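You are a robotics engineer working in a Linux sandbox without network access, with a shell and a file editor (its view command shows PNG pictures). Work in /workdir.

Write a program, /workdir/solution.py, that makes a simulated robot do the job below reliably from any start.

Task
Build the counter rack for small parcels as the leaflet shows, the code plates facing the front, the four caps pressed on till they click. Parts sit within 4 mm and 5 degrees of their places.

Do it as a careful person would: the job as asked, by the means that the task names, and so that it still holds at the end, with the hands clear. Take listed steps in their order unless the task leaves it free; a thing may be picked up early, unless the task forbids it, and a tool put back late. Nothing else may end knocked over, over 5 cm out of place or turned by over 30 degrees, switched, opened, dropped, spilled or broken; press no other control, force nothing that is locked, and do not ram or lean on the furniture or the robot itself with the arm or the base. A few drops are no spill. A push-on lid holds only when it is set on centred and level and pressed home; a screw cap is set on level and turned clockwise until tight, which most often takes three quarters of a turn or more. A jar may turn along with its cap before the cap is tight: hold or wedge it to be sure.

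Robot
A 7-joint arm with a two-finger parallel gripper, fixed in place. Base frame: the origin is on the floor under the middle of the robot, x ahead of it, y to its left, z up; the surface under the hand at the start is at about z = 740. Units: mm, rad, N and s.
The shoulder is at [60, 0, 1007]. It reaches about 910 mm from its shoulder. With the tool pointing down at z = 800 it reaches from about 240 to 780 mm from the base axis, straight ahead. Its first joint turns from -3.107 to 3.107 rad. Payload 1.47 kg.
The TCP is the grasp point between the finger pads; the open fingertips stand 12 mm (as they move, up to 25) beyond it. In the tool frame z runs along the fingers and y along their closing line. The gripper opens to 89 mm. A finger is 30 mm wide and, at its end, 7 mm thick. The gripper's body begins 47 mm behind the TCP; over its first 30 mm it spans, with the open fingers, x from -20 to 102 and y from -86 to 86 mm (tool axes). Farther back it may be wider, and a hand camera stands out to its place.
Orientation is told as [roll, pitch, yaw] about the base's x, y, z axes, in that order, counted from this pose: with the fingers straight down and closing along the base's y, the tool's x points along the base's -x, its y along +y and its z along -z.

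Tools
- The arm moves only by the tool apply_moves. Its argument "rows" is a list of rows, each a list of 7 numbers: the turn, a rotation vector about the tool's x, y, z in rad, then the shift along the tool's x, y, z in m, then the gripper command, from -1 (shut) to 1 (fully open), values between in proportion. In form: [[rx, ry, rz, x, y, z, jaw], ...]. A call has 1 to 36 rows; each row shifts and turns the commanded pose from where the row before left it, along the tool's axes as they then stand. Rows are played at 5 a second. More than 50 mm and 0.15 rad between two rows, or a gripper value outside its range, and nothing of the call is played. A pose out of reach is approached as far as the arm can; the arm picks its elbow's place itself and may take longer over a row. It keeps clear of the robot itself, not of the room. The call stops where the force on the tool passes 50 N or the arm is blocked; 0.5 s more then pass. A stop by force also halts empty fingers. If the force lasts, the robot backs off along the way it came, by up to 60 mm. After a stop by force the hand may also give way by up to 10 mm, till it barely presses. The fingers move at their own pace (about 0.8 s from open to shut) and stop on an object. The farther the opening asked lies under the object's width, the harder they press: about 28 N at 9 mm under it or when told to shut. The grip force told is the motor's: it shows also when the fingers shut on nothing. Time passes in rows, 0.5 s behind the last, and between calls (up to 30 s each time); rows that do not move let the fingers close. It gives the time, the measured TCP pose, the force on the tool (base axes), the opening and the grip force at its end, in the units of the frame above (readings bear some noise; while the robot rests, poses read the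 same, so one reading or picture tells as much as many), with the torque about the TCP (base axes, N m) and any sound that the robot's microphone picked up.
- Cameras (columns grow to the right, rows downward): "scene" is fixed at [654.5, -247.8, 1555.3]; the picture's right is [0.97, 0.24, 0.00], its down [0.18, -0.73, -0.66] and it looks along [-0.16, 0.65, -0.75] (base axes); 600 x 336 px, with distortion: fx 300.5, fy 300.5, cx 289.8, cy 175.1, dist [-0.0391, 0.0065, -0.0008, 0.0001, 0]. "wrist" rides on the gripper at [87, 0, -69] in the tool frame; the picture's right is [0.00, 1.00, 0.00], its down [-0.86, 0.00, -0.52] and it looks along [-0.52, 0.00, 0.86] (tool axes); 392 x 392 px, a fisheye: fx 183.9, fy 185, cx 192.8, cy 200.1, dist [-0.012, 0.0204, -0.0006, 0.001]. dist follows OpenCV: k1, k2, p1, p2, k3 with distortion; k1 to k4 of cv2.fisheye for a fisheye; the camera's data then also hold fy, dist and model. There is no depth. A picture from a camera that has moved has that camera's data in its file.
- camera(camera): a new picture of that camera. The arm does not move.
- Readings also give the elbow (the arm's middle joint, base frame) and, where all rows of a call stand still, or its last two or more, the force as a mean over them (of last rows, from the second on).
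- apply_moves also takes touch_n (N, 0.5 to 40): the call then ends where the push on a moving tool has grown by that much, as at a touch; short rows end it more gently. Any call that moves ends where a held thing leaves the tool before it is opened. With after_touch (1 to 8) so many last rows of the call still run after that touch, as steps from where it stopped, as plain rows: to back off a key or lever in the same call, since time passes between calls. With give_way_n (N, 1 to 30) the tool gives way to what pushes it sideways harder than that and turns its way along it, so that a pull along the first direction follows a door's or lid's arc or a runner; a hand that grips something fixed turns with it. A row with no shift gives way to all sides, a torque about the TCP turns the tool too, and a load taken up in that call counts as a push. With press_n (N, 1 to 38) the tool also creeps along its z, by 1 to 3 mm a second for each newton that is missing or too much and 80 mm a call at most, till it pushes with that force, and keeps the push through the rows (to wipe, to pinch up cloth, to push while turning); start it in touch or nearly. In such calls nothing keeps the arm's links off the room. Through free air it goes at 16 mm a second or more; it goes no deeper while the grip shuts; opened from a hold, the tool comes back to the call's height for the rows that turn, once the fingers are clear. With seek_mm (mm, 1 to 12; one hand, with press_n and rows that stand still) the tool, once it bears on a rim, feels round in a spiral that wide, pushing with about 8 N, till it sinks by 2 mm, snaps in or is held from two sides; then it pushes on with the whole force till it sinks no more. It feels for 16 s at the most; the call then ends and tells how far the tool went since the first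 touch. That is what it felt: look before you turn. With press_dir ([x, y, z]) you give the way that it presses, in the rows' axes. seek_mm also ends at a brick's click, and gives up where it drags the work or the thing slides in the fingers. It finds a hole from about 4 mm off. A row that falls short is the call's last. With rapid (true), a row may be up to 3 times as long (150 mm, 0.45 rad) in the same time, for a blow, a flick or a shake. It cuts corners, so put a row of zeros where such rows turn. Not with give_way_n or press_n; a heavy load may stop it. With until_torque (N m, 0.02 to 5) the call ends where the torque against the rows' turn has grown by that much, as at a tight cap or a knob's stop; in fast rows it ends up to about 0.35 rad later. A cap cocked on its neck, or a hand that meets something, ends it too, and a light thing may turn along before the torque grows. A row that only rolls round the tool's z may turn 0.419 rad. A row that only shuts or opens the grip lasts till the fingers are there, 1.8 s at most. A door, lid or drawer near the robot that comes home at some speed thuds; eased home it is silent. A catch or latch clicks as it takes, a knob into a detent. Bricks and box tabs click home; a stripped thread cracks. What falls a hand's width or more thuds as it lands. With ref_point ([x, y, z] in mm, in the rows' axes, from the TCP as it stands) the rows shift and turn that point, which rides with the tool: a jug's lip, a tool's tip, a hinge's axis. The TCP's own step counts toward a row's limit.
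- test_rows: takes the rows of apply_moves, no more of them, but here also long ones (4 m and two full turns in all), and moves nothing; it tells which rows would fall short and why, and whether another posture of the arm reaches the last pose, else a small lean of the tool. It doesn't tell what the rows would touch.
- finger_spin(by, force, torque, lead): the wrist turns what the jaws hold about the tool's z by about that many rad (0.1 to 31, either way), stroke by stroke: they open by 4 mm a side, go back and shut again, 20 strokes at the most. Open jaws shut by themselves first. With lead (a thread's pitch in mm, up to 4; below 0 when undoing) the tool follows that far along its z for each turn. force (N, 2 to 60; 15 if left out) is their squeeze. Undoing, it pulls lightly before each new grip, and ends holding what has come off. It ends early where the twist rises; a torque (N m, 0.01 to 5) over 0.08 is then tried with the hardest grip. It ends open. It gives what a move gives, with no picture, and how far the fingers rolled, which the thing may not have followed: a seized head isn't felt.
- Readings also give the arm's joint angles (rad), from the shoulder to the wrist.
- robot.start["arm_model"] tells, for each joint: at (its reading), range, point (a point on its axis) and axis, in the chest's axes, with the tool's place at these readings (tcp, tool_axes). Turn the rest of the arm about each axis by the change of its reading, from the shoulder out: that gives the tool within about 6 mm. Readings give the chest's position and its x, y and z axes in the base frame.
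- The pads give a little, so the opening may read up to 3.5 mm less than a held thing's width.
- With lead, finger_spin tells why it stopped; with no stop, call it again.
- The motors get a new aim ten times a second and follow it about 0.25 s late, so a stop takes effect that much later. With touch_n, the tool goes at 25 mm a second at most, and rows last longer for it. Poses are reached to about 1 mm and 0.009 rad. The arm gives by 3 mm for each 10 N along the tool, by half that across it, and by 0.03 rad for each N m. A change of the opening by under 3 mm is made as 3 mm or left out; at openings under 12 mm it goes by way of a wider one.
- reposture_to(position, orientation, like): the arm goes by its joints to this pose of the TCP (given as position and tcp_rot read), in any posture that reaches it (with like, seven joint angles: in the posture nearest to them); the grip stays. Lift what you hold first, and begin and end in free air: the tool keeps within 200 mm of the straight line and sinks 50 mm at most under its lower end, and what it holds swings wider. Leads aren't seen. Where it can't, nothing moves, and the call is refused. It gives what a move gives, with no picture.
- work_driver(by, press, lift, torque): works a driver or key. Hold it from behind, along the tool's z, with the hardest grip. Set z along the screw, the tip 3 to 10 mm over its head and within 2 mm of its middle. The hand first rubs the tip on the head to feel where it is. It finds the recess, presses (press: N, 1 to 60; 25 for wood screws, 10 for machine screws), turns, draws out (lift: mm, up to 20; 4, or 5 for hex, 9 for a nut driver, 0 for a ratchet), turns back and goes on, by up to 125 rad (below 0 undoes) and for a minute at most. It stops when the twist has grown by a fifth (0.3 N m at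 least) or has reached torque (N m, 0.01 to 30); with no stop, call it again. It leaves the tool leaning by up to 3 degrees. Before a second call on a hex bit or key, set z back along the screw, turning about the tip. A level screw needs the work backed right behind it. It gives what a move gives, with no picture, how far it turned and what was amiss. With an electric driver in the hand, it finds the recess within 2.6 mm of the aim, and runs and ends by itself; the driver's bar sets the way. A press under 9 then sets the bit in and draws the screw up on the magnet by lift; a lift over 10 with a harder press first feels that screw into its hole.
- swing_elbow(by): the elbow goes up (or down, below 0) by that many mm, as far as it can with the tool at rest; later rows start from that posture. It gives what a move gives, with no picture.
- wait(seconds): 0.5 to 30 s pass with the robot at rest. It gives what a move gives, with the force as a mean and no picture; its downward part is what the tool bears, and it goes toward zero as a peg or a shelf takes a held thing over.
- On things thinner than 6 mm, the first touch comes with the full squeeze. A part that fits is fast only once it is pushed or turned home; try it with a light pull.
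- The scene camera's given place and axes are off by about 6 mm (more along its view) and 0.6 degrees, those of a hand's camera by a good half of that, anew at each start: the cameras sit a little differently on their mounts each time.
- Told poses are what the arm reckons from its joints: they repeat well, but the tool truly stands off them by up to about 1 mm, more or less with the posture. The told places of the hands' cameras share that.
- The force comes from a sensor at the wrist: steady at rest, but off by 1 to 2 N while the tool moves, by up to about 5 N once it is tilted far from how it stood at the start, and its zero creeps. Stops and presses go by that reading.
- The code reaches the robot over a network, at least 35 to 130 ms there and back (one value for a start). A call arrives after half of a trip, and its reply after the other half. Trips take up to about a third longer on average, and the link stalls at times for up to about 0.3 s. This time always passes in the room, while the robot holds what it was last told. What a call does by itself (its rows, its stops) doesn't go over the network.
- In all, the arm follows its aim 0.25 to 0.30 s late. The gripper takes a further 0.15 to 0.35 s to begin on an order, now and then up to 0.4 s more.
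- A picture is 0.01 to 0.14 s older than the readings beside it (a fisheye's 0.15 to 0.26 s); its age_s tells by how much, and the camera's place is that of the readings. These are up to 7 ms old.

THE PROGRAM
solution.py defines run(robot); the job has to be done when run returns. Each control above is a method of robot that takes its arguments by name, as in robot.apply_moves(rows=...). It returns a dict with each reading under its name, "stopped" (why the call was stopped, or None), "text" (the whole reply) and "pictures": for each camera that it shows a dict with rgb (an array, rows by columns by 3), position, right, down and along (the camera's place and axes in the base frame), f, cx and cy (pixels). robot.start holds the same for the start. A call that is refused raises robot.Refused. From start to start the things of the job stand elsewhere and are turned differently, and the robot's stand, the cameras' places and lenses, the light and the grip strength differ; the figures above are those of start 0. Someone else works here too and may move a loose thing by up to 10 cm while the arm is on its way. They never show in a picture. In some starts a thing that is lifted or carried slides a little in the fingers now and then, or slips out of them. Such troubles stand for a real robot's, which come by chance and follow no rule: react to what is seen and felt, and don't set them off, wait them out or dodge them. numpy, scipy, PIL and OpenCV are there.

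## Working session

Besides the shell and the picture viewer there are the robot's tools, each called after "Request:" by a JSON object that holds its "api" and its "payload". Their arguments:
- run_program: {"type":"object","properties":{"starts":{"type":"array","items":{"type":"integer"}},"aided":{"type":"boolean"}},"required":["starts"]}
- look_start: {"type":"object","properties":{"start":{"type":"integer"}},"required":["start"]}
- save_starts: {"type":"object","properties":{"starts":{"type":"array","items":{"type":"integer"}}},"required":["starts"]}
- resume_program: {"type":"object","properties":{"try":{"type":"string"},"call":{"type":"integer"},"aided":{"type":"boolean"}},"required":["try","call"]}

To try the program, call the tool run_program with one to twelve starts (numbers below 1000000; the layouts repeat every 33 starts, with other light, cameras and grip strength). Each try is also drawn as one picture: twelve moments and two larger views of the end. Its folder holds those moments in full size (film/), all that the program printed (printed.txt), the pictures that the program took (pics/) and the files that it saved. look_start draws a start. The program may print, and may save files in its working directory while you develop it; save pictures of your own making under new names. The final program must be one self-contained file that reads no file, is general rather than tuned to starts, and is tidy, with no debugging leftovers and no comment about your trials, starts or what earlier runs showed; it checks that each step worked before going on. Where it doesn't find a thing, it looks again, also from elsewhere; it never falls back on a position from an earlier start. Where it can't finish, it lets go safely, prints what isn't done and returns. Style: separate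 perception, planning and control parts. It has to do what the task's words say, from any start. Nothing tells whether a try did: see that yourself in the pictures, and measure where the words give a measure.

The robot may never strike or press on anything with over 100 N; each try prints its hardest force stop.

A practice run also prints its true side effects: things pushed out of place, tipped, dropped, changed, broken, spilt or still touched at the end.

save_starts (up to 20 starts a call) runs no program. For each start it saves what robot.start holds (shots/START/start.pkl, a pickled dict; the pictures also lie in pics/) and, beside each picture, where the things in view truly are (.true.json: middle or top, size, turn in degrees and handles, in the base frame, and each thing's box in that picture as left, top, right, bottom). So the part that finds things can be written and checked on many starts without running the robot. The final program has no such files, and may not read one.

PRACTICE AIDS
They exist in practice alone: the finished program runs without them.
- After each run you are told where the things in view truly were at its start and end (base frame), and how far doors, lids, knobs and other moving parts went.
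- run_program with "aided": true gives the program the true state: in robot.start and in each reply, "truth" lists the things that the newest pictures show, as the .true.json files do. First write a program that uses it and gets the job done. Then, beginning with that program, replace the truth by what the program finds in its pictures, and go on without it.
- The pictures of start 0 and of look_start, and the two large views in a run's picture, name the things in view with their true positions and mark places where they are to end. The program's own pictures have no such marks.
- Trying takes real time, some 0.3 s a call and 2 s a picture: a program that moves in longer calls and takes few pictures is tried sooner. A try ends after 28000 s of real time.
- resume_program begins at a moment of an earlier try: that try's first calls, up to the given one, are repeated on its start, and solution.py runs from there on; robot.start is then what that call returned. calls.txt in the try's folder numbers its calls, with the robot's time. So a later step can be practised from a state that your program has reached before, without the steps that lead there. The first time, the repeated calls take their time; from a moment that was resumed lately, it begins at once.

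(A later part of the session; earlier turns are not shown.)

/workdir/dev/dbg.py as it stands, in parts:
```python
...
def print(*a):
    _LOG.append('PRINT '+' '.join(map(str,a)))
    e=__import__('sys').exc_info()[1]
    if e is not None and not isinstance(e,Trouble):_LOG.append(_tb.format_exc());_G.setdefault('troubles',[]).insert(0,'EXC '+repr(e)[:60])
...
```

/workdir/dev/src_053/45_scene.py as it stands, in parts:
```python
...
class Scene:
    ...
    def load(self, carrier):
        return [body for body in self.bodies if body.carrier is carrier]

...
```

```bash
cd /workdir && cat src/80_job.py
```

```text
# ======================================================================================
# Control: the job
# ======================================================================================


class Trouble(Exception):
    """A step did not go as planned."""


class Job:
    """Builds the rack, step by step."""

    TURNS_PER_STEP, SEARCHES_PER_STEP = 24, 4
    SURE_MERIT, FAIR_MERIT = 0.75, 0.5
    MOST_WEIGHT = 3.5

    def __init__(self, robot):
        self.arm = Arm(robot)
        self.mishaps = (Trouble, robot.Refused, ArithmeticError, LookupError, ValueError, cv2.error)
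        self.planner = Planner(Kinematics(robot.start))
        self.scene = Scene()
        self.layout = Layout(self.planner, self.scene)
        self.steps, self.strays, self.turns = [], [], collections.Counter()
        self.held = self.grasp = None
        self.plates_read = self.parts_found = self.surveyed = self.felt_odd = False
        self.overviews = self.missed_grips = self.failed_puts = 0

    @property
    def base(self):
        return self.scene.of(BASE)[0]

    @property
    def open_steps(self):
        return [step for step in self.steps if not step.part]

    # ---- moving -------------------------------------------------------------------------

    def hand_points(self, sag=0.0):
        """Points all over the hand and what it holds, also as that would hang after a slide."""
        points = hand_shape(round(max(self.arm.opening, self.arm.jaw))).skin
        if not self.held:
            return points
        held = apply(self.held.pose, self.held.shape.skin)
        return np.r_[points, held, held - sag * self.arm.aim[2, :3]]

    def let_go(self):
        """Notes that the held part no longer rides with the hand, and returns it."""
        part, self.held = self.held, None
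        part.pose, part.held = self.arm.tool @ part.pose, False
        return part

    def feel(self, tools, **options):
        """Moves, and makes sure that the part is still in the hand; returns why the arm stopped, or None."""
        stopped = self.arm.follow(tools, **options)
        if self.held and (self.arm.opening < self.grasp.grip.width / 2 or "left the tool" in (stopped or "")):
            lost = self.let_go()
            self.scene.lose(lost)
            self.arm.set_jaw(self.grasp.opening)
            self.arm.follow([shifted(self.arm.aim, Z * 50)], step=12)
            raise Trouble(f"the {lost.kind.name} slipped out of the fingers")
        return stopped

    def move(self, tools, **options):
        stopped = self.feel(tools, **options)
        if stopped:
            raise Trouble(f"the arm was stopped: {stopped}")

    def way_to(self, goal, room):
        """The poses that lead to the goal, or to that much room over it.

        A held part goes high enough to slide in the fingers, unless that takes it close to the table's edge.
        """
        inland, ways = self.layout.room([]) if self.held else None, []
        for sag in (min(self.grasp.depth, 25), 0) if self.held else (0,):
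            points = self.hand_points(sag)
            end = Relief(self.scene.bodies, room).lifted(goal, points, room) if room else goal
            legs = self.planner.route(self.arm.aim, end, self.scene.bodies, points, inland)
            if legs is not None:
                ways.append([tool for leg in legs for tool in leg + leg[-1:]] or [end])
        if not ways:
            raise Trouble("there is no free way for the arm")
        return max(ways, key=lambda way: min(inland(np.array(way)[:, :3, 3]).min() // 40, 3) if inland else 0)

    def straighten(self):
        """Takes the hand up into free air, without turning it if it will not turn, and the arm into its usual posture."""
        arm, planner = self.arm, self.planner
        for radius, yaw in ((460, 0), (560, 0), (460, 1.2), (460, -1.2), (360, 0)):
            high = planner.tools([planner.state(arm.aim)[0], radius, 1090, np.pi + yaw, 0, 0])[0]
            if self.feel(self.way_to(high, 80)):
                self.feel([shifted(arm.aim, Z * max(0, 1130 - arm.aim[2, 3]))], step=20)
            goal = shifted(high, Z * max(0, (arm.tool - high)[2, 3]))
            if arm.tool[2, 3] > 1040 and arm.take_posture(goal, planner.kinematics.solve([goal])[0][0]):
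                return

    def travel(self, goal, room=None):
        """Goes to the goal; once more, from its usual posture, if the arm turns over or falls short on the way."""
        arm, stopped = self.arm, None
        for _ in range(2):
            if arm.elbow_aside and not arm.turned_over:
                arm.raise_elbow()
            if arm.turned_over or stopped:
                self.straighten()
            stopped = self.feel(self.way_to(goal, room))
            if stopped != OUT_OF_REACH and (stopped or not arm.turned_over):
                break
        if stopped:
            raise Trouble(f"the arm was stopped: {stopped}")

    def look_from(self, tool, room=None):
        self.travel(tool, room)
        return self.arm.look()

    def look_from_each(self, tools, room, least):
        """Pictures from as many of the poses as the arm can get to."""
        views = []
        for tool in tools:
            with contextlib.suppress(Trouble):
                views.append(self.look_from(tool, room))
        if len(views) < least:
            raise Trouble("the arm cannot get a view")
        return views

    def look_round(self, point, height):
        """Pictures of a point from four sides, with the hand at least that high."""
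        bearing, radius = self.planner.state(pose(point, FINGERS_DOWN))[:2]
        states = [[bearing, np.clip(radius, 320, 620), height, np.pi + yaw, 0, 0] for yaw in (-2.3, -0.8, 0.8, 2.3)]
        return self.look_from_each(self.planner.tools(states), 22, 2)

    def back_off(self):
        """Takes the hand, or what it holds, straight out of whatever it is near."""
        arm = self.arm
        if not self.held and self.grasp and arm.jaw == 0:
            arm.set_jaw(self.grasp.opening)
        way = Z if self.held else -arm.aim[:3, 2]
        lift = np.clip(8 - Relief(self.scene.bodies, 4).clearance(arm.aim, self.hand_points()), 0, 110 if self.held else 50)
        self.feel([shifted(arm.aim, way * lift)], step=10)

    # ---- finding ------------------------------------------------------------------------

    def overview(self):
        """Pictures straight down from an arc over the table; each overview takes another arc than the last."""
        radius, height, lead = ((500, 1150, 0), (560, 1140, -8), (460, 1170, -16))[self.overviews % 3]
        self.overviews += 1
        bearings = np.radians(np.array([-28, 2, 32, 60, 88]) + lead)
        if self.planner.kinematics.bearing(self.arm.aim) > bearings[2]:
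            bearings = bearings[::-1]
        tools = self.planner.tools([[bearing, radius, height, np.pi / 2, 0.54, 0] for bearing in bearings])
        return self.look_from_each(tools @ pose(-CAMERA_MOUNT[:3, 3]), None, 4)

    def survey(self):
        """Finds everything on the table afresh."""
        scene = self.scene
        if not self.held:
            self.arm.jaw = MAX_OPENING
        views = self.overview()
        if not self.steps:
            for kind in scene.find_holders(TopMap(views)):
                raise Trouble(f"the {kind.name} was not found")
            views += self.calibrate(views)
            self.steps = leaflet_steps(self.base)
        top = TopMap(views, scene.table)
        scene.confirm_holders(top)
        if not self.plates_read:
            self.read_plates()
        if self.parts_found:
            scene.confirm_loose(top)
        else:
            scene.find_parts(top)
        self.parts_found = True
        for kind in scene.missing() if not self.held else ():
            self.hunt(kind, top)

    def calibrate(self, overview):
        """Looks at the base from all round to learn the camera's mount and which side is the front."""
        base, around = self.base, self.scene.without(self.base)
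        views = self.look_round(base.middle, 860)
        calibrate(views + nearest_views(overview, base), around, base)
        sides = [Body(BASE, base.pose @ side) for side in (np.eye(4), HALF_TURN)]
        base.pose = max(sides, key=lambda side: fit(views, around, [Freedom([side], STANDING)])[0]).pose
        calibrate(views + nearest_views(overview, base), around, base)
        if min(fit([view], around, [Freedom([Body(BASE, base.pose)], SETTLED)])[0] for view in views) < GOOD_SHARE:
            self.arm.mount[:] = 0
            raise Trouble("the base is not where it was seen")
        return views

    def read_plates(self):
        """Looks at the faces of the code plates in the tray."""
        tray = self.scene.of(TRAY)[0]
        tools = [tray.pose @ flat_pose(0, TRAY_POCKETS[0][1], 130, yaw) @ pose(rotation=FINGERS_DOWN)
                 for yaw in (QUARTER, -QUARTER)]
        view = self.look_from(tools[self.planner.strain(tools).argmin()])
        if not (self.scene.track([view], tray) and self.scene.read_plates(view, tray)):
            raise Trouble("the code plates were not made out")
        self.plates_read = True

    def hunt(self, kind, top):
        """Looks for a part that may lie anywhere and anyhow, till a find is sure; else it takes the likeliest."""
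        merit, part = 0, None
        for find in self.finds(kind, top):
            merit, part = max((merit, part), find, key=lambda entry: entry[0])
            if merit > self.SURE_MERIT:
                break
        if merit > self.FAIR_MERIT:
            self.scene.bodies.append(part)
            self.strays.append(part)

    def likely_poses(self, kind, top):
        """Where a part may well be: in a holder, in its place, under where it was last, or on a patch of its colour."""
        places = self.layout.holder_places(Body(kind, np.eye(4))) + self.open_steps[:1]
        poses = [place.target for place in places if place.kind is kind]
        if kind in self.scene.last_seen:
            poses += self.layout.landings(self.scene.last_seen[kind])
        return poses + [at for lie in kind.lies for _, at in top.candidates(kind, kind.lying(lie), 2, self.scene.bodies)]

    def finds(self, kind, top):
        """Examines the places where a part seems to be: as seen from afar first, then from over where it was last."""
        scene, overview, views = self.scene, top.views, top.views
        last, likely, tried = scene.last_seen.get(kind, self.base), self.likely_poses(kind, top), []
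        for radius in (220, 2000):
            for merit, guess in Hunt(views, kind, scene.bodies, scene.table).parts(last.middle, radius, likely)[:6]:
                if merit > 0.3 and all(np.linalg.norm(guess.middle - spot) > 40 for spot in tried):
                    tried.append(guess.middle)
                    yield self.examine(guess, last, overview, likely)
            views = overview + self.look_round(last.middle, 1010) if radius < 2000 else views

    def examine(self, guess, last, overview, likely):
        """Looks at a guessed part from all round; returns the merit and the part as it is then found."""
        scene = self.scene
        scene.bodies.append(guess)
        try:
            views = self.look_round(guess.middle, guess.middle[2] + 95)
        finally:
            scene.bodies.remove(guess)
        hunt = Hunt(views + nearest_views(overview, guess), guess.kind, scene.bodies, scene.table)
        found = hunt.parts(guess.middle, guess.shape.size / 2 + 20, likely + [guess.pose])
        return hunt.right_way_round(found[0][1], last) if found else (0, None)

    # ---- taking a part ------------------------------------------------------------------

    def plan(self, part, goal):
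        """The grasp for the next move of a part to its goal; a part that defies the fingers is slid elsewhere first."""
        grasp = self.layout.next_grasp(part, goal, goal in self.steps)[1]
        if (grasp is None or self.missed_grips > 2) and goal in self.steps and part.carrier is None:
            stroke, self.missed_grips = self.layout.stroke(part, goal), 0
            if stroke:
                self.layout.strokes.append((part.middle, stroke[0]))
                self.slide(part, *stroke)
                self.doubt(part, "had to be slid")
        if grasp is None:
            raise Trouble(f"the {part.kind.name} cannot be gripped where it is")
        return grasp

    def slide(self, part, shift, tool, on_top):
        """Draws a part along under the shut fingertips, or pushes it ahead of them."""
        arm = self.arm
        arm.jaw, self.grasp = 0, None
        self.travel(tool @ pose(-Z * Planner.HOVER))
        self.move([tool @ pose(-Z * 18)], step=15)
        touched = arm.follow([tool @ pose(Z * 8 * on_top)], step=3, touch_n=2 if on_top else 4)
        start, pressing = arm.tool, dict(press_n=3, press_dir=(-arm.aim[2, :3]).tolist()) if touched else {}
        arm.follow([shifted(arm.aim, shift)], step=4, touch_n=12 if touched else 6, **pressing)
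        part.pose = shifted(part.pose, (arm.tool - start)[:3, 3] * [1, 1, 0])
        arm.aim = arm.tool
        arm.follow([arm.aim @ pose(-Z * Planner.HOVER)], step=12)

    def approach(self, part, goal):
        """Brings the open hand over the part and looks at it from there."""
        for _ in range(3):
            self.grasp, before = self.plan(part, goal), part.pose
            self.arm.jaw = self.grasp.opening
            view = self.look_from(self.grasp.withdrawn(part.pose, Planner.HOVER))
            if not self.scene.track([view], part):
                self.doubt(part, "is not where it was seen")
            if part.kind in KIT:
                weigh_flips([view], self.scene.bodies, part)
            distance, angle = gap(before, part.pose)
            if distance < 5 and angle < 0.06:
                return
        self.doubt(part, "does not keep still")

    def doubt(self, part, what):
        """Gives up what was known of a part, so that it is looked for anew."""
        if part.kind in KIT:
            self.scene.lose(part)
        raise Trouble(f"the {part.kind.name} {what}")

    def grip(self, part, goal):
        """Shuts the fingers on the part; at the edges of a flat one they first feel for what it lies on."""
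        self.approach(part, goal)
        arm, grasp, width = self.arm, self.grasp, self.grasp.grip.width
        tool = part.pose @ grasp.tool
        self.move([grasp.withdrawn(part.pose, 8)], step=20)
        free = not arm.follow([tool], step=5, touch_n=5) or gap(arm.tool, tool)[0] < 3.5
        if free and grasp.grip.on_edges:
            growth = fingertip_reach(width) - fingertip_reach(grasp.opening)
            slope = abs(tool[2, 1]) * (grasp.opening - width) / 2
            arm.follow([tool @ pose(Z * (growth + 4 - slope))], step=1, touch_n=3)
            arm.follow([arm.aim @ pose(Z * (slope - growth))], step=2)
        if free:
            arm.set_jaw(0)
        if not (free and max(width - 4, width / 2) < arm.opening < width + 2.5):
            self.planner.failures.append(tool)
            self.missed_grips += 1
            arm.set_jaw(grasp.opening)
            arm.follow([grasp.withdrawn(part.pose, 25)], step=10)
            self.doubt(part, "did not come between the fingers")

    def take(self, part, goal):
        """Grips and lifts the part, and sets it back if it is caught, slides to the fingertips or is not held as meant."""
        arm, bodies = self.arm, self.scene.bodies
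        self.grip(part, goal)
        lift = self.planner.rise(part.shape, part.pose, Relief(self.scene.without(part), 8)) + 4
        start, unloaded = arm.aim, arm.force
        part.pose = self.grasp.hold = self.grasp.between_pads(inverse(arm.tool) @ part.pose)
        part.held, part.carrier, self.held = True, None, part
        self.missed_grips = self.failed_puts = 0
        self.strays.append(part)
        caught = self.feel([shifted(start, Z * lift)], step=12, touch_n=10) or (unloaded - arm.force)[2] > self.MOST_WEIGHT
        view = arm.look()
        slipping = refine_held(view, bodies, part, self.grasp) > 3 and bite_of(part, self.grasp, -arm.tool[2, :3]) < 6
        if caught or slipping or held_elsewhere(view, bodies, part):
            self.planner.failures += [start] * bool(caught)
            self.feel([start], step=5, touch_n=4)
            self.release(self.grasp.opening)
            self.doubt(part, "was caught" if caught else "slid in the fingers" if slipping else "was not held as meant")

    def release(self, opening):
        """Opens the fingers and draws them back."""
        arm, grasp = self.arm, self.grasp
        if self.held:
            self.let_go()
        arm.set_jaw(opening)
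        self.move([arm.aim @ pose(-Z * (grasp.depth + 25) / np.cos(grasp.tilt))], step=15)

    # ---- putting a part in a place ------------------------------------------------------

    def align(self, place, views):
        """Fits the holder and the held part in the pictures; returns the tool pose that seats the part."""
        part, bodies = self.held, self.scene.bodies
        if place.holder and not self.scene.track(views, place.holder, STANDING):
            raise Trouble(f"the {place.holder.kind.name} is not where it was seen")
        if place.supports:
            fit(views, bodies, [Freedom([support.part], SEATED) for support in place.supports])
        refine_held(views[-1], bodies, part, self.grasp)
        return place.target @ self.grasp.symmetry @ inverse(part.pose)

    def put(self, place):
        """Brings the held part over a place by sight and lowers it by feel; one that will not go in may be foot up."""
        arm, part = self.arm, self.held
        seat = place.target @ self.grasp.symmetry
        goal, rise = seat @ inverse(part.pose), self.planner.rise(part.shape, seat, Relief(self.scene.bodies, 8))
        inward = goal[:3, 1] * -np.sign(goal[:2, 1] @ goal[:2, 3])
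        asides = [shifted(goal, Z * rise + inward * distance) for distance in (30, -30, 0)]
        views = [self.look_from(asides[np.isfinite(self.planner.strain(asides)).argmax()], 12)]
        goal = self.align(place, views)
        self.move([shifted(goal, Z * max(rise, arm.aim[2, 3] - goal[2, 3]))], step=15)
        for offset in ((0, 0), (0, 0), (0, 1.2), (0, -1.2), (1.5, 0), (-1.5, 0)):
            self.feel([shifted(goal, Z * (place.entry + 6))], step=5, touch_n=4)
            goal = self.align(place, views + [arm.look()]) @ pose((*offset, 0))
            self.feel([shifted(goal, Z * (place.entry + 4))], step=5, touch_n=4)
            if self.lower(place, goal) or not place.holder:
                return
            self.move([shifted(arm.aim, Z * max(4, goal[2, 3] + place.entry + 6 - arm.aim[2, 3]))], step=10)
        if place in self.steps:
            part.leads[1::2] -= 2
            raise Trouble(f"the {part.kind.name} does not go into its place")
        self.lower(place, goal)

    def lower(self, place, goal):
        """Lowers the held part by feel; returns whether it went in, allowing for a slide that was missed or overrated."""
        arm, slid = self.arm, max(0.0, -goal[2, :3] @ (self.held.pose @ self.grasp.tool)[:3, 3])
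        for force, pace in ((3, 4), (12, 2)):
            self.feel([shifted(goal, -Z * (7 + slid))], step=pace, touch_n=force)
            height = arm.tool[2, 3] - goal[2, 3]
            if height < 2 or height > min(place.entry - 1.5, 0.94 * place.entry):
                break
        arm.ease()
        self.felt_odd = abs(height) > 3 and place.kind is not CAP
        return height < np.clip(place.entry - 3, 3.5, max(3.5, self.grasp.depth))

    def check(self, place, part):
        """Looks whether the part that was let go sits in its place; from all round if it felt odd or may be reversed."""
        scene, view = self.scene, self.arm.look()
        if place in self.steps:
            rack = Freedom([self.base] + scene.load(self.base), SETTLED)
            seen = fit([view], scene.bodies, [Freedom([part], SEATED), rack])[0] > 0.3 and place.holds(part)
        else:
            part.carrier = place.holder
            seen = scene.track([view], part)
        if seen and (self.felt_odd and place in self.steps or part.leads[1:].min() < 0.5):
            views, twin = self.look_round(part.middle, part.middle[2] + 95), Body(part.kind, part.pose)
            refine(views, scene.without(part), [twin], ASKEW, pose(part.shape.middle))
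            seen = place.holds(twin) or place not in self.steps
            weigh_flips(views, scene.bodies, part)
        if not seen:
            self.doubt(part, "does not sit where it was put")

    def deliver(self):
        """Leaves the held part in the place that its grasp leads to."""
        part, place = self.held, self.grasp.place
        self.failed_puts += 1
        self.put(place)
        self.release(self.grasp.release)
        part.pose = place.target @ self.grasp.symmetry
        if part.kind is CAP and place in self.steps:
            self.press(place, part)
        self.check(place, part)

    def park(self):
        """Leaves the held part wherever it can rest, to be looked at anew."""
        part, rests = self.held, self.layout.rests(Body(self.held.kind, self.arm.tool @ self.held.pose))
        self.planner.redirect(self.grasp, rests, self.scene.bodies)
        self.deliver()
        self.doubt(part, "was put by")

    def press(self, step, cap):
        """Presses a cap that sits on its post with the shut fingertips, till it has clicked and a further press is silent."""
        arm, self.grasp = self.arm, None
        grasp = self.planner.grasp(cap, CAP_TOP, step, self.scene.bodies)[1]
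        if grasp is None:
            raise Trouble("the cap cannot be reached")
        arm.jaw, home = 0, step.target @ step.nearest_symmetry(cap) @ grasp.tool
        self.travel(shifted(home, Z * 20))
        clicks_due = 1 + sum(part.kind is CAP for part in self.scene.load(self.base))
        for force in (21, 21, 30, 30):
            before = arm.clicks
            self.feel([shifted(home, Z * 10), shifted(home, -Z * 32)], step=2, touch_n=force)
            height = (arm.tool - home)[2, 3]
            self.move([shifted(home, Z * 10)], step=6)
            if arm.clicks == before >= clicks_due:
                break
        arm.jaw = MAX_OPENING / 2
        self.move([shifted(home, Z * 25)], step=6)
        if arm.clicks > before or height > 5:
            self.doubt(cap, "does not click home")

    # ---- making room --------------------------------------------------------------------

    def set_aside(self, part, seat, later):
        """Moves a part to a free place, if there is one, from which it can be taken to its seat when its turn comes."""
        place = self.layout.free_place(part, seat, later)
        if place:
            self.take(part, place)
            self.deliver()

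    def draw_base(self):
        """Draws the base into easy reach, if it is not there and can still be gripped; again if it lags behind."""
        base = self.base
        for _ in range(3):
            at, blocking = self.layout.base_place(base)
            goal = Place(BASE, None, at)
            if at is base.pose or not self.planner.grasp(base, BASE.grips, goal, self.scene.bodies)[1]:
                return
            for part in blocking:
                self.set_aside(part, *self.layout.turns(self.steps, base, at)[part])
            self.grip(base, goal)
            self.move([self.arm.aim, shifted(self.arm.aim, np.r_[(at - base.pose)[:2, 3], 0])], step=4)
            self.scene.move(base, at)
            self.release(self.grasp.release)
            if not self.scene.track([self.arm.look()], base):
                raise Trouble("the base is not where it was drawn")

    def make_room(self):
        """Brings the base into easy reach, and sets aside what would be out of reach when its turn comes."""
        base = self.base
        self.draw_base()
        for part in self.layout.turns(self.steps, base, base.pose):
            seat, later = self.layout.turns(self.steps, base, base.pose)[part]
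            if part.kind is not self.open_steps[0].kind and self.layout.awkward(part, seat, later):
                self.set_aside(part, seat, later)

    # ---- the whole job ------------------------------------------------------------------

    def choose(self, step):
        """The part for a step: one that is lost, has been handled or has strayed, or else the easiest to take."""
        spare = [part for part in self.scene.of(step.kind) if part.carrier is not self.base]
        lost = step.kind in self.scene.missing() and step.kind in self.scene.last_seen
        if not spare or lost and self.turns[len(self.open_steps)] <= self.SEARCHES_PER_STEP:
            raise Trouble(f"a {step.kind.name} was not found")
        strays = [part for part in spare if part in self.strays]
        return strays[-1] if strays else min(
            spare, key=lambda part: np.linalg.norm(part.middle - self.base.middle) / 500
            + self.planner.grasp(part, part.kind.grips, step, self.scene.bodies)[0])

    def advance(self, step):
        """Makes one move towards a step; the step is done when its part sits in its place."""
        part = self.choose(step)
        if not step.holds(part):
            self.take(part, step)
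            self.deliver()
        elif part.kind is CAP:
            self.press(step, part)
        if step.holds(part):
            step.part, step.symmetry, part.carrier = part, step.nearest_symmetry(part), self.base

    def take_stock(self):
        """Frees the hand and looks at everything; with a part still in the hand only if that could not be put by."""
        self.back_off()
        if not self.held or self.failed_puts > 1:
            self.survey()
        if self.held:
            self.park()
        self.make_room()
        self.surveyed = True

    def build(self):
        """Works through the steps; after any trouble it backs off, looks at everything again and goes on."""
        while (self.open_steps or not self.steps) and self.turns[len(self.open_steps)] < self.TURNS_PER_STEP:
            self.turns[len(self.open_steps)] += 1
            try:
                if not self.surveyed:
                    self.take_stock()
                self.advance(self.open_steps[0])
            except self.mishaps as trouble:
                print(f"Looking again: {trouble}.")
                self.surveyed = False

    def finish(self):
        """Leaves the hand empty and clear of the rack, and tells how far the job got."""
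        for action in (self.back_off, lambda: self.held and self.park(), self.set_down, self.back_off,
                       lambda: self.travel(self.planner.tools([0.7, 380, 1080, np.pi, 0, 0])[0])):
            with contextlib.suppress(*self.mishaps):
                action()
        if self.steps and not self.open_steps:
            print("The rack is built.")
        else:
            print("Not fitted: " + (", ".join(step.kind.name for step in self.open_steps) or "any part") + ".")

    def set_down(self):
        """Lowers what the hand still holds onto whatever is under it, and lets go."""
        if self.held:
            self.feel([shifted(self.arm.aim, Z * (TABLE_Z - self.arm.aim[2, 3]))], step=5, touch_n=4)
            self.release(self.grasp.opening)


def run(robot):
    job = Job(robot)
    job.build()
    job.finish()
```

```bash
cd /workdir && python - <<'E'
import glob,json
from PIL import Image, ImageDraw
fs=sorted(glob.glob('runs/055_start263/pics/*_wrist.png'),key=lambda f:int(f.split('/')[-1].split('_')[0]))
sel=[f for f in fs if 700<=int(f.split('/')[-1].split('_')[0])<=800]
print(len(fs), fs[-1])
import numpy as np
for f in fs:
    n=int(f.split('/')[-1].split('_')[0]); j=json.load(open(f[:-3]+'json'))
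    if j['position'][0]<300 and j['position'][2]<1050: print(n, j['position'])
E
```

```text
320 runs/055_start263/pics/890_wrist.png
315 [161.4, 489.0, 911.6]
321 [161.2, 488.5, 877.1]
397 [217.5, 631.9, 929.7]
402 [217.6, 631.0, 885.1]
```

Request:
{"api": "run_program", "payload": {"starts": [267,268,269,270,271,272,273,274,275,276,277,278]}}

```text
start 267: the program ran to its end; ended at 781 s after 379 calls; force stops 0; side effects: none; picture: runs/056_start267/film.png
truly, at the start (base frame, mm): rack base middle [539.0, 288.0, 762.0], turned -46.0 degrees; rack post middle [378.0, 538.0, 833.0], turned -45.0 degrees; rack post middle [415.0, 501.0, 833.0], turned -45.0 degrees; rack post middle [339.0, 499.0, 833.0], turned -45.0 degrees; rack post middle [375.0, 462.0, 833.0], turned -45.0 degrees; front beam middle [373.0, 123.0, 753.0], turned -45.0 degrees; rear beam middle [381.0, 191.0, 753.0], turned 139.0 degrees; shelf panel middle [160.0, 382.0, 761.0], turned -33.0 degrees; wire back middle [270.0, 634.0, 766.0], turned -171.0 degrees; shelf divider middle [663.0, 171.0, 768.0], turned -45.0 degrees; shelf divider middle [692.0, 143.0, 768.0], turned -45.0 degrees; shelf divider middle [720.0, 115.0, 768.0], turned -45.0 degrees; shelf divider middle [748.0, 86.0, 768.0], turned -45.0 degrees; shelf divider middle [776.0, 58.0, 768.0], turned -45.0 degrees; code plate middle [602.0, 70.0, 763.0], turned -45.0 degrees; code plate middle [675.0, -4.0, 763.0], turned -45.0 degrees
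truly, at the end (base frame, mm): rack base middle [539.0, 288.0, 762.0], turned -46.0 degrees; rack post middle [671.0, 241.0, 843.0], turned -46.0 degrees; rack post middle [497.0, 420.0, 843.0], turned -46.0 degrees; rack post middle [582.0, 155.0, 843.0], turned -46.0 degrees; rack post middle [408.0, 334.0, 843.0], turned -46.0 degrees; front beam middle [494.0, 243.0, 853.0], turned -46.0 degrees; rear beam middle [584.0, 330.0, 853.0], turned 134.0 degrees; shelf panel middle [539.0, 287.0, 865.0], turned -46.0 degrees; wire back middle [584.0, 331.0, 892.0], turned 134.0 degrees; shelf divider middle [500.0, 327.0, 779.0], turned -46.0 degrees; shelf divider middle [539.0, 287.0, 779.0], turned -46.0 degrees; shelf divider middle [578.0, 247.0, 779.0], turned -46.0 degrees; shelf divider middle [512.0, 314.0, 887.0], turned -46.0 degrees; shelf divider middle [566.0, 260.0, 887.0], turned -46.0 degrees; code plate middle [487.0, 236.0, 774.0], turned -46.0 degrees; code plate middle [487.0, 236.0, 861.0], turned -46.0 degrees
The rack is built.

start 268: the program ran to its end; ended at 823 s after 386 calls; force stops 0; side effects: none; picture: runs/056_start268/film.png
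truly, at the start (base frame, mm): rack base middle [438.0, 385.0, 762.0], turned -43.0 degrees; rack post middle [308.0, 609.0, 833.0], turned -45.0 degrees; rack post middle [344.0, 572.0, 833.0], turned -45.0 degrees; rack post middle [268.0, 569.0, 833.0], turned -45.0 degrees; rack post middle [305.0, 532.0, 833.0], turned -45.0 degrees; front beam middle [235.0, 259.0, 753.0], turned -54.0 degrees; rear beam middle [329.0, 297.0, 753.0], turned -55.0 degrees; shelf panel middle [143.0, 489.0, 764.0], turned 45.0 degrees; wire back middle [83.0, 615.0, 766.0], turned 60.0 degrees; shelf divider middle [593.0, 242.0, 768.0], turned -45.0 degrees; shelf divider middle [621.0, 214.0, 768.0], turned -45.0 degrees; shelf divider middle [649.0, 185.0, 768.0], turned -45.0 degrees; shelf divider middle [677.0, 157.0, 768.0], turned -45.0 degrees; shelf divider middle [706.0, 129.0, 768.0], turned -45.0 degrees; code plate middle [531.0, 141.0, 763.0], turned -45.0 degrees; code plate middle [605.0, 67.0, 763.0], turned -45.0 degrees
truly, at the end (base frame, mm): rack base middle [438.0, 385.0, 762.0], turned -43.0 degrees; rack post middle [571.0, 345.0, 843.0], turned -43.0 degrees; rack post middle [389.0, 516.0, 843.0], turned -43.0 degrees; rack post middle [487.0, 254.0, 843.0], turned -43.0 degrees; rack post middle [304.0, 425.0, 843.0], turned -43.0 degrees; front beam middle [394.0, 338.0, 853.0], turned -43.0 degrees; rear beam middle [480.0, 430.0, 853.0], turned 137.0 degrees; shelf panel middle [437.0, 385.0, 865.0], turned -43.0 degrees; wire back middle [480.0, 431.0, 892.0], turned 137.0 degrees; shelf divider middle [438.0, 385.0, 779.0], turned -43.0 degrees; shelf divider middle [479.0, 346.0, 779.0], turned -43.0 degrees; shelf divider middle [410.0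, 412.0, 887.0], turned -43.0 degrees; shelf divider middle [466.0, 359.0, 887.0], turned -43.0 degrees; code plate middle [388.0, 331.0, 774.0], turned -43.0 degrees; code plate middle [388.0, 331.0, 861.0], turned -43.0 degrees; post cap middle [389.0, 516.0, 928.0], turned -43.0 degrees
The rack is built.

start 269: the program ran to its end; ended at 853 s after 419 calls; force stops 0; side effects: none; picture: runs/056_start269/film.png
truly, at the start (base frame, mm): rack base middle [489.0, 418.0, 762.0], turned -46.0 degrees; rack post middle [343.0, 644.0, 833.0], turned -45.0 degrees; rack post middle [380.0, 607.0, 833.0], turned -45.0 degrees; rack post middle [303.0, 605.0, 833.0], turned -45.0 degrees; rack post middle [340.0, 568.0, 833.0], turned -45.0 degrees; front beam middle [353.0, 248.0, 753.0], turned -39.0 degrees; rear beam middle [416.0, 304.0, 753.0], turned 132.0 degrees; shelf panel middle [199.0, 508.0, 764.0], turned -130.0 degrees; wire back middle [66.0, 649.0, 766.0], turned -130.0 degrees; shelf divider middle [628.0, 277.0, 768.0], turned -45.0 degrees; shelf divider middle [656.0, 249.0, 768.0], turned -45.0 degrees; shelf divider middle [684.0, 221.0, 768.0], turned -45.0 degrees; shelf divider middle [713.0, 192.0, 768.0], turned -45.0 degrees; shelf divider middle [741.0, 164.0, 768.0], turned -45.0 degrees; code plate middle [566.0, 176.0, 763.0], turned -45.0 degrees; code plate middle [640.0, 103.0, 763.0], turned -45.0 degrees
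truly, at the end (base frame, mm): rack base middle [489.0, 418.0, 762.0], turned -46.0 degrees; rack post middle [620.0, 371.0, 843.0], turned -46.0 degrees; rack post middle [446.0, 550.0, 843.0], turned -46.0 degrees; rack post middle [532.0, 284.0, 843.0], turned -46.0 degrees; rack post middle [357.0, 464.0, 843.0], turned -46.0 degrees; front beam middle [443.0, 373.0, 853.0], turned -46.0 degrees; rear beam middle [532.0, 460.0, 853.0], turned 134.0 degrees; shelf panel middle [489.0, 418.0, 865.0], turned 134.0 degrees; wire back middle [533.0, 461.0, 892.0], turned -46.0 degrees; shelf divider middle [450.0, 458.0, 779.0], turned -46.0 degrees; shelf divider middle [463.0, 445.0, 887.0], turned -46.0 degrees; shelf divider middle [516.0, 391.0, 887.0], turned -46.0 degrees; code plate middle [436.0, 366.0, 774.0], turned -46.0 degrees; code plate middle [436.0, 366.0, 861.0], turned -46.0 degrees; post cap middle [357.0, 464.0, 928.0], turned -46.0 degrees; post cap middle [446.0, 550.0, 928.0], turned -45.0 degrees
Looking again: the rear beam was not held as meant.
The rack is built.

start 270: the program ran to its end; ended at 911 s after 430 calls; force stops 0; side effects: none; picture: runs/056_start270/film.png
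truly, at the start (base frame, mm): rack base middle [458.0, 442.0, 762.0], turned 125.0 degrees; rack post middle [308.0, 680.0, 833.0], turned -45.0 degrees; rack post middle [344.0, 643.0, 833.0], turned -45.0 degrees; rack post middle [268.0, 640.0, 833.0], turned -45.0 degrees; rack post middle [305.0, 603.0, 833.0], turned -45.0 degrees; front beam middle [257.0, 299.0, 753.0], turned -38.0 degrees; rear beam middle [284.0, 369.0, 753.0], turned 134.0 degrees; shelf panel middle [119.0, 559.0, 764.0], turned -136.0 degrees; wire back middle [79.0, 688.0, 766.0], turned 46.0 degrees; shelf divider middle [593.0, 313.0, 768.0], turned -45.0 degrees; shelf divider middle [621.0, 284.0, 768.0], turned -45.0 degrees; shelf divider middle [649.0, 256.0, 768.0], turned -45.0 degrees; shelf divider middle [677.0, 228.0, 768.0], turned -45.0 degrees; shelf divider middle [706.0, 199.0, 768.0], turned -45.0 degrees; code plate middle [531.0, 211.0, 763.0], turned -45.0 degrees; code plate middle [605.0, 138.0, 763.0], turned -45.0 degrees
truly, at the end (base frame, mm): rack base middle [458.0, 442.0, 762.0], turned 125.0 degrees; rack post middle [335.0, 509.0, 843.0], turned -55.0 degrees; rack post middle [479.0, 304.0, 843.0], turned -55.0 degrees; rack post middle [436.0, 580.0, 843.0], turned -55.0 degrees; rack post middle [580.0, 376.0, 843.0], turned -55.0 degrees; front beam middle [510.0, 479.0, 853.0], turned 125.0 degrees; rear beam middle [407.0, 407.0, 853.0], turned -55.0 degrees; shelf panel middle [457.0, 442.0, 865.0], turned 125.0 degrees; wire back middle [407.0, 407.0, 892.0], turned 125.0 degrees; shelf divider middle [490.0, 396.0, 779.0], turned -55.0 degrees; shelf divider middle [458.0, 442.0, 779.0], turned -55.0 degrees; shelf divider middle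 [425.0, 488.0, 779.0], turned -55.0 degrees; shelf divider middle [479.0, 412.0, 887.0], turned -55.0 degrees; shelf divider middle [436.0, 473.0, 887.0], turned -55.0 degrees; code plate middle [518.0, 484.0, 861.0], turned 125.0 degrees; post cap middle [580.0, 376.0, 928.0], turned 125.0 degrees
Looking again: the post slipped out of the fingers.
The rack is built.

start 271: the program ran to its end; ended at 778 s after 388 calls; force stops 0; side effects: none; picture: runs/056_start271/film.png
truly, at the start (base frame, mm): rack base middle [405.0, 505.0, 762.0], turned -36.0 degrees; rack post middle [272.0, 715.0, 833.0], turned -45.0 degrees; rack post middle [309.0, 678.0, 833.0], turned -45.0 degrees; rack post middle [233.0, 675.0, 833.0], turned -45.0 degrees; rack post middle [269.0, 639.0, 833.0], turned -45.0 degrees; front beam middle [266.0, 336.0, 753.0], turned -38.0 degrees; rear beam middle [325.0, 376.0, 753.0], turned 137.0 degrees; shelf panel middle [107.0, 595.0, 764.0], turned 45.0 degrees; wire back middle [130.0, 800.0, 766.0], turned 41.0 degrees; shelf divider middle [557.0, 348.0, 768.0], turned -45.0 degrees; shelf divider middle [585.0, 320.0, 768.0], turned -45.0 degrees; shelf divider middle [614.0, 291.0, 768.0], turned -45.0 degrees; shelf divider middle [642.0, 263.0, 768.0], turned -45.0 degrees; shelf divider middle [670.0, 235.0, 768.0], turned -45.0 degrees; code plate middle [496.0, 247.0, 763.0], turned -45.0 degrees; code plate middle [569.0, 173.0, 763.0], turned -45.0 degrees
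truly, at the end (base frame, mm): rack base middle [400.0, 489.0, 762.0], turned -36.0 degrees; rack post middle [537.0, 464.0, 843.0], turned -37.0 degrees; rack post middle [464.0, 364.0, 843.0], turned -37.0 degrees; rack post middle [336.0, 613.0, 843.0], turned -36.0 degrees; rack post middle [262.0, 513.0, 843.0], turned -36.0 degrees; front beam middle [362.0, 437.0, 853.0], turned -36.0 degrees; rear beam middle [436.0, 538.0, 853.0], turned 144.0 degrees; shelf panel middle [400.0, 488.0, 865.0], turned -36.0 degrees; wire back middle [437.0, 538.0, 892.0], turned 144.0 degrees; shelf divider middle [445.0, 455.0, 779.0], turned -37.0 degrees; shelf divider middle [369.0, 511.0, 887.0], turned -36.0 degrees; shelf divider middle [431.0, 466.0, 887.0], turned -36.0 degrees; code plate middle [356.0, 429.0, 774.0], turned -36.0 degrees; code plate middle [356.0, 429.0, 861.0], turned -36.0 degrees; post cap middle [537.0, 464.0, 930.0], turned -37.0 degrees; post cap middle [262.0, 513.0, 928.0], turned -36.0 degrees
The rack is built.

start 272: the program ran to its end; ended at 1182 s after 509 calls; force stops 0; side effects: none; picture: runs/056_start272/film.png
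truly, at the start (base frame, mm): rack base middle [549.0, 387.0, 762.0], turned -43.0 degrees; rack post middle [378.0, 609.0, 833.0], turned -45.0 degrees; rack post middle [415.0, 572.0, 833.0], turned -45.0 degrees; rack post middle [339.0, 569.0, 833.0], turned -45.0 degrees; rack post middle [375.0, 532.0, 833.0], turned -45.0 degrees; front beam middle [350.0, 221.0, 753.0], turned -35.0 degrees; rear beam middle [362.0, 338.0, 753.0], turned 142.0 degrees; shelf panel middle [214.0, 489.0, 764.0], turned 45.0 degrees; wire back middle [210.0, 641.0, 766.0], turned 34.0 degrees; shelf divider middle [663.0, 242.0, 768.0], turned -45.0 degrees; shelf divider middle [692.0, 214.0, 768.0], turned -45.0 degrees; shelf divider middle [720.0, 185.0, 768.0], turned -45.0 degrees; shelf divider middle [748.0, 157.0, 768.0], turned -45.0 degrees; shelf divider middle [776.0, 129.0, 768.0], turned -45.0 degrees; code plate middle [602.0, 141.0, 763.0], turned -45.0 degrees; code plate middle [675.0, 67.0, 763.0], turned -45.0 degrees
truly, at the end (base frame, mm): rack base middle [506.0, 396.0, 762.0], turned -43.0 degrees; rack post middle [639.0, 356.0, 843.0], turned -43.0 degrees; rack post middle [457.0, 526.0, 843.0], turned -43.0 degrees; rack post middle [555.0, 265.0, 843.0], turned -43.0 degrees; rack post middle [372.0, 436.0, 843.0], turned -43.0 degrees; front beam middle [462.0, 349.0, 853.0], turned -43.0 degrees; rear beam middle [548.0, 441.0, 853.0], turned 137.0 degrees; shelf panel middle [505.0, 396.0, 865.0], turned -43.0 degrees; wire back middle [548.0, 442.0, 892.0], turned 137.0 degrees; shelf divider middle [546.0, 357.0, 779.0], turned -43.0 degrees; shelf divider middle [478.0, 423.0, 887.0], turned -43.0 degrees; shelf divider middle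 [533.0, 370.0, 887.0], turned -43.0 degrees; code plate middle [455.0, 342.0, 774.0], turned -43.0 degrees; code plate middle [455.0, 342.0, 861.0], turned -43.0 degrees; post cap middle [372.0, 436.0, 928.0], turned -43.0 degrees; post cap middle [457.0, 526.0, 928.0], turned -42.0 degrees
Looking again: the base is not where it was seen.
Looking again: the wire back slipped out of the fingers.
Looking again: the wire back slid in the fingers.
Looking again: the wire back slipped out of the fingers.
The rack is built.

start 273: the program ran to its end; ended at 869 s after 415 calls; force stops 0; side effects: none; picture: runs/056_start273/film.png
truly, at the start (base frame, mm): rack base middle [501.0, 376.0, 762.0], turned -45.0 degrees; rack post middle [378.0, 609.0, 833.0], turned -45.0 degrees; rack post middle [415.0, 572.0, 833.0], turned -45.0 degrees; rack post middle [339.0, 569.0, 833.0], turned -45.0 degrees; rack post middle [375.0, 532.0, 833.0], turned -45.0 degrees; front beam middle [358.0, 199.0, 753.0], turned -62.0 degrees; rear beam middle [405.0, 280.0, 753.0], turned 135.0 degrees; shelf panel middle [214.0, 489.0, 764.0], turned 45.0 degrees; wire back middle [156.0, 605.0, 766.0], turned -131.0 degrees; shelf divider middle [663.0, 242.0, 768.0], turned -45.0 degrees; shelf divider middle [692.0, 214.0, 768.0], turned -45.0 degrees; shelf divider middle [720.0, 185.0, 768.0], turned -45.0 degrees; shelf divider middle [748.0, 157.0, 768.0], turned -45.0 degrees; shelf divider middle [776.0, 129.0, 768.0], turned -45.0 degrees; code plate middle [602.0, 141.0, 763.0], turned -45.0 degrees; code plate middle [675.0, 67.0, 763.0], turned -45.0 degrees
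truly, at the end (base frame, mm): rack base middle [501.0, 376.0, 762.0], turned -45.0 degrees; rack post middle [633.0, 331.0, 843.0], turned -45.0 degrees; rack post middle [545.0, 244.0, 843.0], turned -45.0 degrees; rack post middle [456.0, 508.0, 843.0], turned -45.0 degrees; rack post middle [368.0, 421.0, 843.0], turned -45.0 degrees; front beam middle [455.0, 331.0, 853.0], turned -45.0 degrees; rear beam middle [544.0, 420.0, 853.0], turned 135.0 degrees; shelf panel middle [501.0, 376.0, 865.0], turned -45.0 degrees; wire back middle [545.0, 420.0, 892.0], turned -45.0 degrees; shelf divider middle [501.0, 376.0, 779.0], turned -45.0 degrees; shelf divider middle [540.0, 336.0, 779.0], turned -45.0 degrees; shelf divider middle [474.0, 403.0, 887.0], turned -45.0 degrees; shelf divider middle [528.0, 350.0, 887.0], turned -45.0 degrees; code plate middle [448.0, 324.0, 774.0], turned -45.0 degrees; code plate middle [449.0, 324.0, 861.0], turned -45.0 degrees; post cap middle [368.0, 421.0, 928.0], turned -44.0 degrees
Looking again: the cap did not come between the fingers.
The rack is built.

start 274: the program ran to its end; ended at 780 s after 387 calls; force stops 0; side effects: none; picture: runs/056_start274/film.png
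truly, at the start (base frame, mm): rack base middle [410.0, 427.0, 762.0], turned -33.0 degrees; rack post middle [272.0, 644.0, 833.0], turned -45.0 degrees; rack post middle [309.0, 607.0, 833.0], turned -45.0 degrees; rack post middle [233.0, 605.0, 833.0], turned -45.0 degrees; rack post middle [269.0, 568.0, 833.0], turned -45.0 degrees; front beam middle [238.0, 284.0, 753.0], turned -38.0 degrees; rear beam middle [310.0, 320.0, 753.0], turned 139.0 degrees; shelf panel middle [107.0, 525.0, 764.0], turned 45.0 degrees; wire back middle [44.0, 649.0, 766.0], turned 32.0 degrees; shelf divider middle [557.0, 277.0, 768.0], turned -45.0 degrees; shelf divider middle [585.0, 249.0, 768.0], turned -45.0 degrees; shelf divider middle [614.0, 221.0, 768.0], turned -45.0 degrees; shelf divider middle [642.0, 192.0, 768.0], turned -45.0 degrees; shelf divider middle [670.0, 164.0, 768.0], turned -45.0 degrees; code plate middle [496.0, 176.0, 763.0], turned -45.0 degrees; code plate middle [569.0, 103.0, 763.0], turned -45.0 degrees
truly, at the end (base frame, mm): rack base middle [410.0, 427.0, 762.0], turned -33.0 degrees; rack post middle [548.0, 410.0, 843.0], turned -33.0 degrees; rack post middle [480.0, 307.0, 843.0], turned -33.0 degrees; rack post middle [339.0, 548.0, 843.0], turned -33.0 degrees; rack post middle [271.0, 444.0, 843.0], turned -33.0 degrees; front beam middle [375.0, 374.0, 853.0], turned -33.0 degrees; rear beam middle [444.0, 479.0, 853.0], turned 147.0 degrees; shelf panel middle [410.0, 427.0, 865.0], turned -34.0 degrees; wire back middle [444.0, 479.0, 892.0], turned -33.0 degrees; shelf divider middle [363.0, 458.0, 779.0], turned -33.0 degrees; shelf divider middle [379.0, 449.0, 887.0], turned -33.0 degrees; shelf divider middle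 [441.0, 406.0, 887.0], turned -34.0 degrees; code plate middle [369.0, 365.0, 774.0], turned -33.0 degrees; code plate middle [370.0, 365.0, 861.0], turned -33.0 degrees; post cap middle [271.0, 444.0, 928.0], turned -33.0 degrees; post cap middle [339.0, 548.0, 928.0], turned 147.0 degrees
The rack is built.

start 275: the program ran to its end; ended at 791 s after 396 calls; force stops 0; side effects: none; picture: runs/056_start275/film.png
truly, at the start (base frame, mm): rack base middle [488.0, 432.0, 762.0], turned -50.0 degrees; rack post middle [343.0, 644.0, 833.0], turned -45.0 degrees; rack post middle [380.0, 607.0, 833.0], turned -45.0 degrees; rack post middle [303.0, 605.0, 833.0], turned -45.0 degrees; rack post middle [340.0, 568.0, 833.0], turned -45.0 degrees; front beam middle [298.0, 261.0, 753.0], turned -51.0 degrees; rear beam middle [395.0, 296.0, 753.0], turned 130.0 degrees; shelf panel middle [121.0, 471.0, 763.0], turned 144.0 degrees; wire back middle [272.0, 756.0, 766.0], turned 58.0 degrees; shelf divider middle [628.0, 277.0, 768.0], turned -45.0 degrees; shelf divider middle [656.0, 249.0, 768.0], turned -45.0 degrees; shelf divider middle [684.0, 221.0, 768.0], turned -45.0 degrees; shelf divider middle [713.0, 192.0, 768.0], turned -45.0 degrees; shelf divider middle [741.0, 164.0, 768.0], turned -45.0 degrees; code plate middle [566.0, 176.0, 763.0], turned -45.0 degrees; code plate middle [640.0, 103.0, 763.0], turned -45.0 degrees
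truly, at the end (base frame, mm): rack base middle [458.0, 432.0, 762.0], turned -50.0 degrees; rack post middle [585.0, 376.0, 843.0], turned -51.0 degrees; rack post middle [489.0, 297.0, 843.0], turned -50.0 degrees; rack post middle [330.0, 489.0, 843.0], turned -50.0 degrees; front beam middle [408.0, 392.0, 853.0], turned -51.0 degrees; rear beam middle [505.0, 472.0, 853.0], turned 129.0 degrees; shelf panel middle [458.0, 432.0, 865.0], turned 129.0 degrees; wire back middle [506.0, 472.0, 892.0], turned 130.0 degrees; shelf divider middle [434.0, 462.0, 887.0], turned -51.0 degrees; shelf divider middle [482.0, 403.0, 887.0], turned -51.0 degrees; code plate middle [400.0, 386.0, 774.0], turned -50.0 degrees; code plate middle [401.0, 385.0, 861.0], turned -51.0 degrees; post cap middle [330.0, 489.0, 928.0], turned -140.0 degrees; post cap middle [426.0, 568.0, 928.0], turned -50.0 degrees; post cap middle [489.0, 297.0, 928.0], turned -50.0 degrees; post cap middle [585.0, 376.0, 928.0], turned -50.0 degrees
Looking again: the base is not where it was seen.
The rack is built.

start 276: the program ran to its end; ended at 771 s after 385 calls; force stops 0; side effects: none; picture: runs/056_start276/film.png
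truly, at the start (base frame, mm): rack base middle [485.0, 420.0, 762.0], turned -41.0 degrees; rack post middle [343.0, 644.0, 833.0], turned -45.0 degrees; rack post middle [380.0, 607.0, 833.0], turned -45.0 degrees; rack post middle [303.0, 605.0, 833.0], turned -45.0 degrees; rack post middle [340.0, 568.0, 833.0], turned -45.0 degrees; front beam middle [350.0, 251.0, 753.0], turned -45.0 degrees; rear beam middle [387.0, 315.0, 753.0], turned 139.0 degrees; shelf panel middle [215.0, 488.0, 762.0], turned -123.0 degrees; wire back middle [195.0, 692.0, 766.0], turned 55.0 degrees; shelf divider middle [628.0, 277.0, 768.0], turned -45.0 degrees; shelf divider middle [656.0, 249.0, 768.0], turned -45.0 degrees; shelf divider middle [684.0, 221.0, 768.0], turned -45.0 degrees; shelf divider middle [713.0, 192.0, 768.0], turned -45.0 degrees; shelf divider middle [741.0, 164.0, 768.0], turned -45.0 degrees; code plate middle [566.0, 176.0, 763.0], turned -45.0 degrees; code plate middle [640.0, 103.0, 763.0], turned -45.0 degrees
truly, at the end (base frame, mm): rack base middle [485.0, 420.0, 762.0], turned -41.0 degrees; rack post middle [620.0, 384.0, 843.0], turned -41.0 degrees; rack post middle [432.0, 548.0, 843.0], turned -41.0 degrees; rack post middle [538.0, 291.0, 843.0], turned -41.0 degrees; rack post middle [350.0, 455.0, 843.0], turned -41.0 degrees; front beam middle [443.0, 371.0, 853.0], turned -41.0 degrees; rear beam middle [526.0, 466.0, 853.0], turned 139.0 degrees; shelf panel middle [486.0, 420.0, 865.0], turned -41.0 degrees; wire back middle [526.0, 466.0, 892.0], turned -41.0 degrees; shelf divider middle [443.0, 457.0, 779.0], turned -41.0 degrees; shelf divider middle [485.0, 420.0, 779.0], turned -41.0 degrees; shelf divider middle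 [457.0, 445.0, 887.0], turned -41.0 degrees; shelf divider middle [515.0, 395.0, 887.0], turned -41.0 degrees; code plate middle [437.0, 364.0, 774.0], turned -41.0 degrees; code plate middle [437.0, 364.0, 861.0], turned -41.0 degrees; post cap middle [432.0, 548.0, 928.0], turned -40.0 degrees
The rack is built.

start 277: the program ran to its end; ended at 957 s after 440 calls; force stops 0; side effects: none; picture: runs/056_start277/film.png
truly, at the start (base frame, mm): rack base middle [448.0, 423.0, 762.0], turned -48.0 degrees; rack post middle [343.0, 644.0, 833.0], turned -45.0 degrees; rack post middle [380.0, 607.0, 833.0], turned -45.0 degrees; rack post middle [303.0, 605.0, 833.0], turned -45.0 degrees; rack post middle [340.0, 568.0, 833.0], turned -45.0 degrees; front beam middle [339.0, 258.0, 753.0], turned -48.0 degrees; rear beam middle [382.0, 304.0, 753.0], turned 130.0 degrees; shelf panel middle [216.0, 637.0, 759.0], turned 45.0 degrees; wire back middle [157.0, 728.0, 766.0], turned -139.0 degrees; shelf divider middle [628.0, 277.0, 768.0], turned -45.0 degrees; shelf divider middle [656.0, 249.0, 768.0], turned -45.0 degrees; shelf divider middle [684.0, 221.0, 768.0], turned -45.0 degrees; shelf divider middle [713.0, 192.0, 768.0], turned -45.0 degrees; shelf divider middle [741.0, 164.0, 768.0], turned -45.0 degrees; code plate middle [566.0, 176.0, 763.0], turned -45.0 degrees; code plate middle [640.0, 103.0, 763.0], turned -45.0 degrees
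truly, at the end (base frame, mm): rack base middle [448.0, 423.0, 762.0], turned -48.0 degrees; rack post middle [578.0, 372.0, 843.0], turned -48.0 degrees; rack post middle [411.0, 558.0, 843.0], turned -48.0 degrees; rack post middle [486.0, 289.0, 843.0], turned -48.0 degrees; rack post middle [319.0, 475.0, 843.0], turned -48.0 degrees; front beam middle [401.0, 380.0, 853.0], turned -48.0 degrees; rear beam middle [494.0, 465.0, 853.0], turned 132.0 degrees; shelf panel middle [448.0, 423.0, 865.0], turned -48.0 degrees; wire back middle [495.0, 465.0, 892.0], turned -48.0 degrees; shelf divider middle [448.0, 423.0, 779.0], turned -48.0 degrees; shelf divider middle [486.0, 382.0, 779.0], turned -48.0 degrees; shelf divider middle [423.0, 451.0, 887.0], turned -48.0 degrees; shelf divider middle [474.0, 395.0, 887.0], turned -48.0 degrees; code plate middle [394.0, 374.0, 774.0], turned -48.0 degrees; code plate middle [395.0, 375.0, 861.0], turned -48.0 degrees; post cap middle [319.0, 475.0, 928.0], turned -137.0 degrees
Looking again: the front beam slipped out of the fingers.
Looking again: the cap did not come between the fingers.
The rack is built.

start 278: the program ran to its end; ended at 1352 s after 581 calls; force stops 0; side effects: none; picture: runs/056_start278/film.png
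truly, at the start (base frame, mm): rack base middle [471.0, 425.0, 762.0], turned -47.0 degrees; rack post middle [343.0, 644.0, 833.0], turned -45.0 degrees; rack post middle [380.0, 607.0, 833.0], turned -45.0 degrees; rack post middle [303.0, 605.0, 833.0], turned -45.0 degrees; rack post middle [340.0, 568.0, 833.0], turned -45.0 degrees; front beam middle [260.0, 306.0, 753.0], turned -54.0 degrees; rear beam middle [418.0, 255.0, 753.0], turned 131.0 degrees; shelf panel middle [178.0, 525.0, 764.0], turned 45.0 degrees; wire back middle [152.0, 677.0, 766.0], turned 62.0 degrees; shelf divider middle [628.0, 277.0, 768.0], turned -45.0 degrees; shelf divider middle [656.0, 249.0, 768.0], turned -45.0 degrees; shelf divider middle [684.0, 221.0, 768.0], turned -45.0 degrees; shelf divider middle [713.0, 192.0, 768.0], turned -45.0 degrees; shelf divider middle [741.0, 164.0, 768.0], turned -45.0 degrees; code plate middle [566.0, 176.0, 763.0], turned -45.0 degrees; code plate middle [640.0, 103.0, 763.0], turned -45.0 degrees
truly, at the end (base frame, mm): rack base middle [471.0, 425.0, 762.0], turned -47.0 degrees; rack post middle [602.0, 376.0, 843.0], turned -47.0 degrees; rack post middle [431.0, 558.0, 843.0], turned -47.0 degrees; rack post middle [512.0, 291.0, 843.0], turned -47.0 degrees; rack post middle [341.0, 473.0, 843.0], turned -46.0 degrees; front beam middle [425.0, 380.0, 853.0], turned -47.0 degrees; rear beam middle [516.0, 467.0, 853.0], turned 133.0 degrees; shelf panel middle [472.0, 425.0, 865.0], turned -47.0 degrees; wire back middle [517.0, 467.0, 892.0], turned 133.0 degrees; shelf divider middle [446.0, 452.0, 887.0], turned -47.0 degrees; shelf divider middle [499.0, 398.0, 887.0], turned -47.0 degrees; code plate middle [418.0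, 374.0, 774.0], turned -47.0 degrees; code plate middle [418.0, 373.0, 861.0], turned -47.0 degrees; post cap middle [512.0, 291.0, 928.0], turned -47.0 degrees; post cap middle [341.0, 473.0, 928.0], turned -46.0 degrees; post cap middle [602.0, 376.0, 930.0], turned -137.0 degrees
Looking again: the purple code plate slipped out of the fingers.
Looking again: the purple code plate did not come between the fingers.
Looking again: there is no free way for the arm.
Looking again: the divider slipped out of the fingers.
Looking again: the wire back slipped out of the fingers.
Looking again: the wire back slipped out of the fingers.
The rack is built.
```

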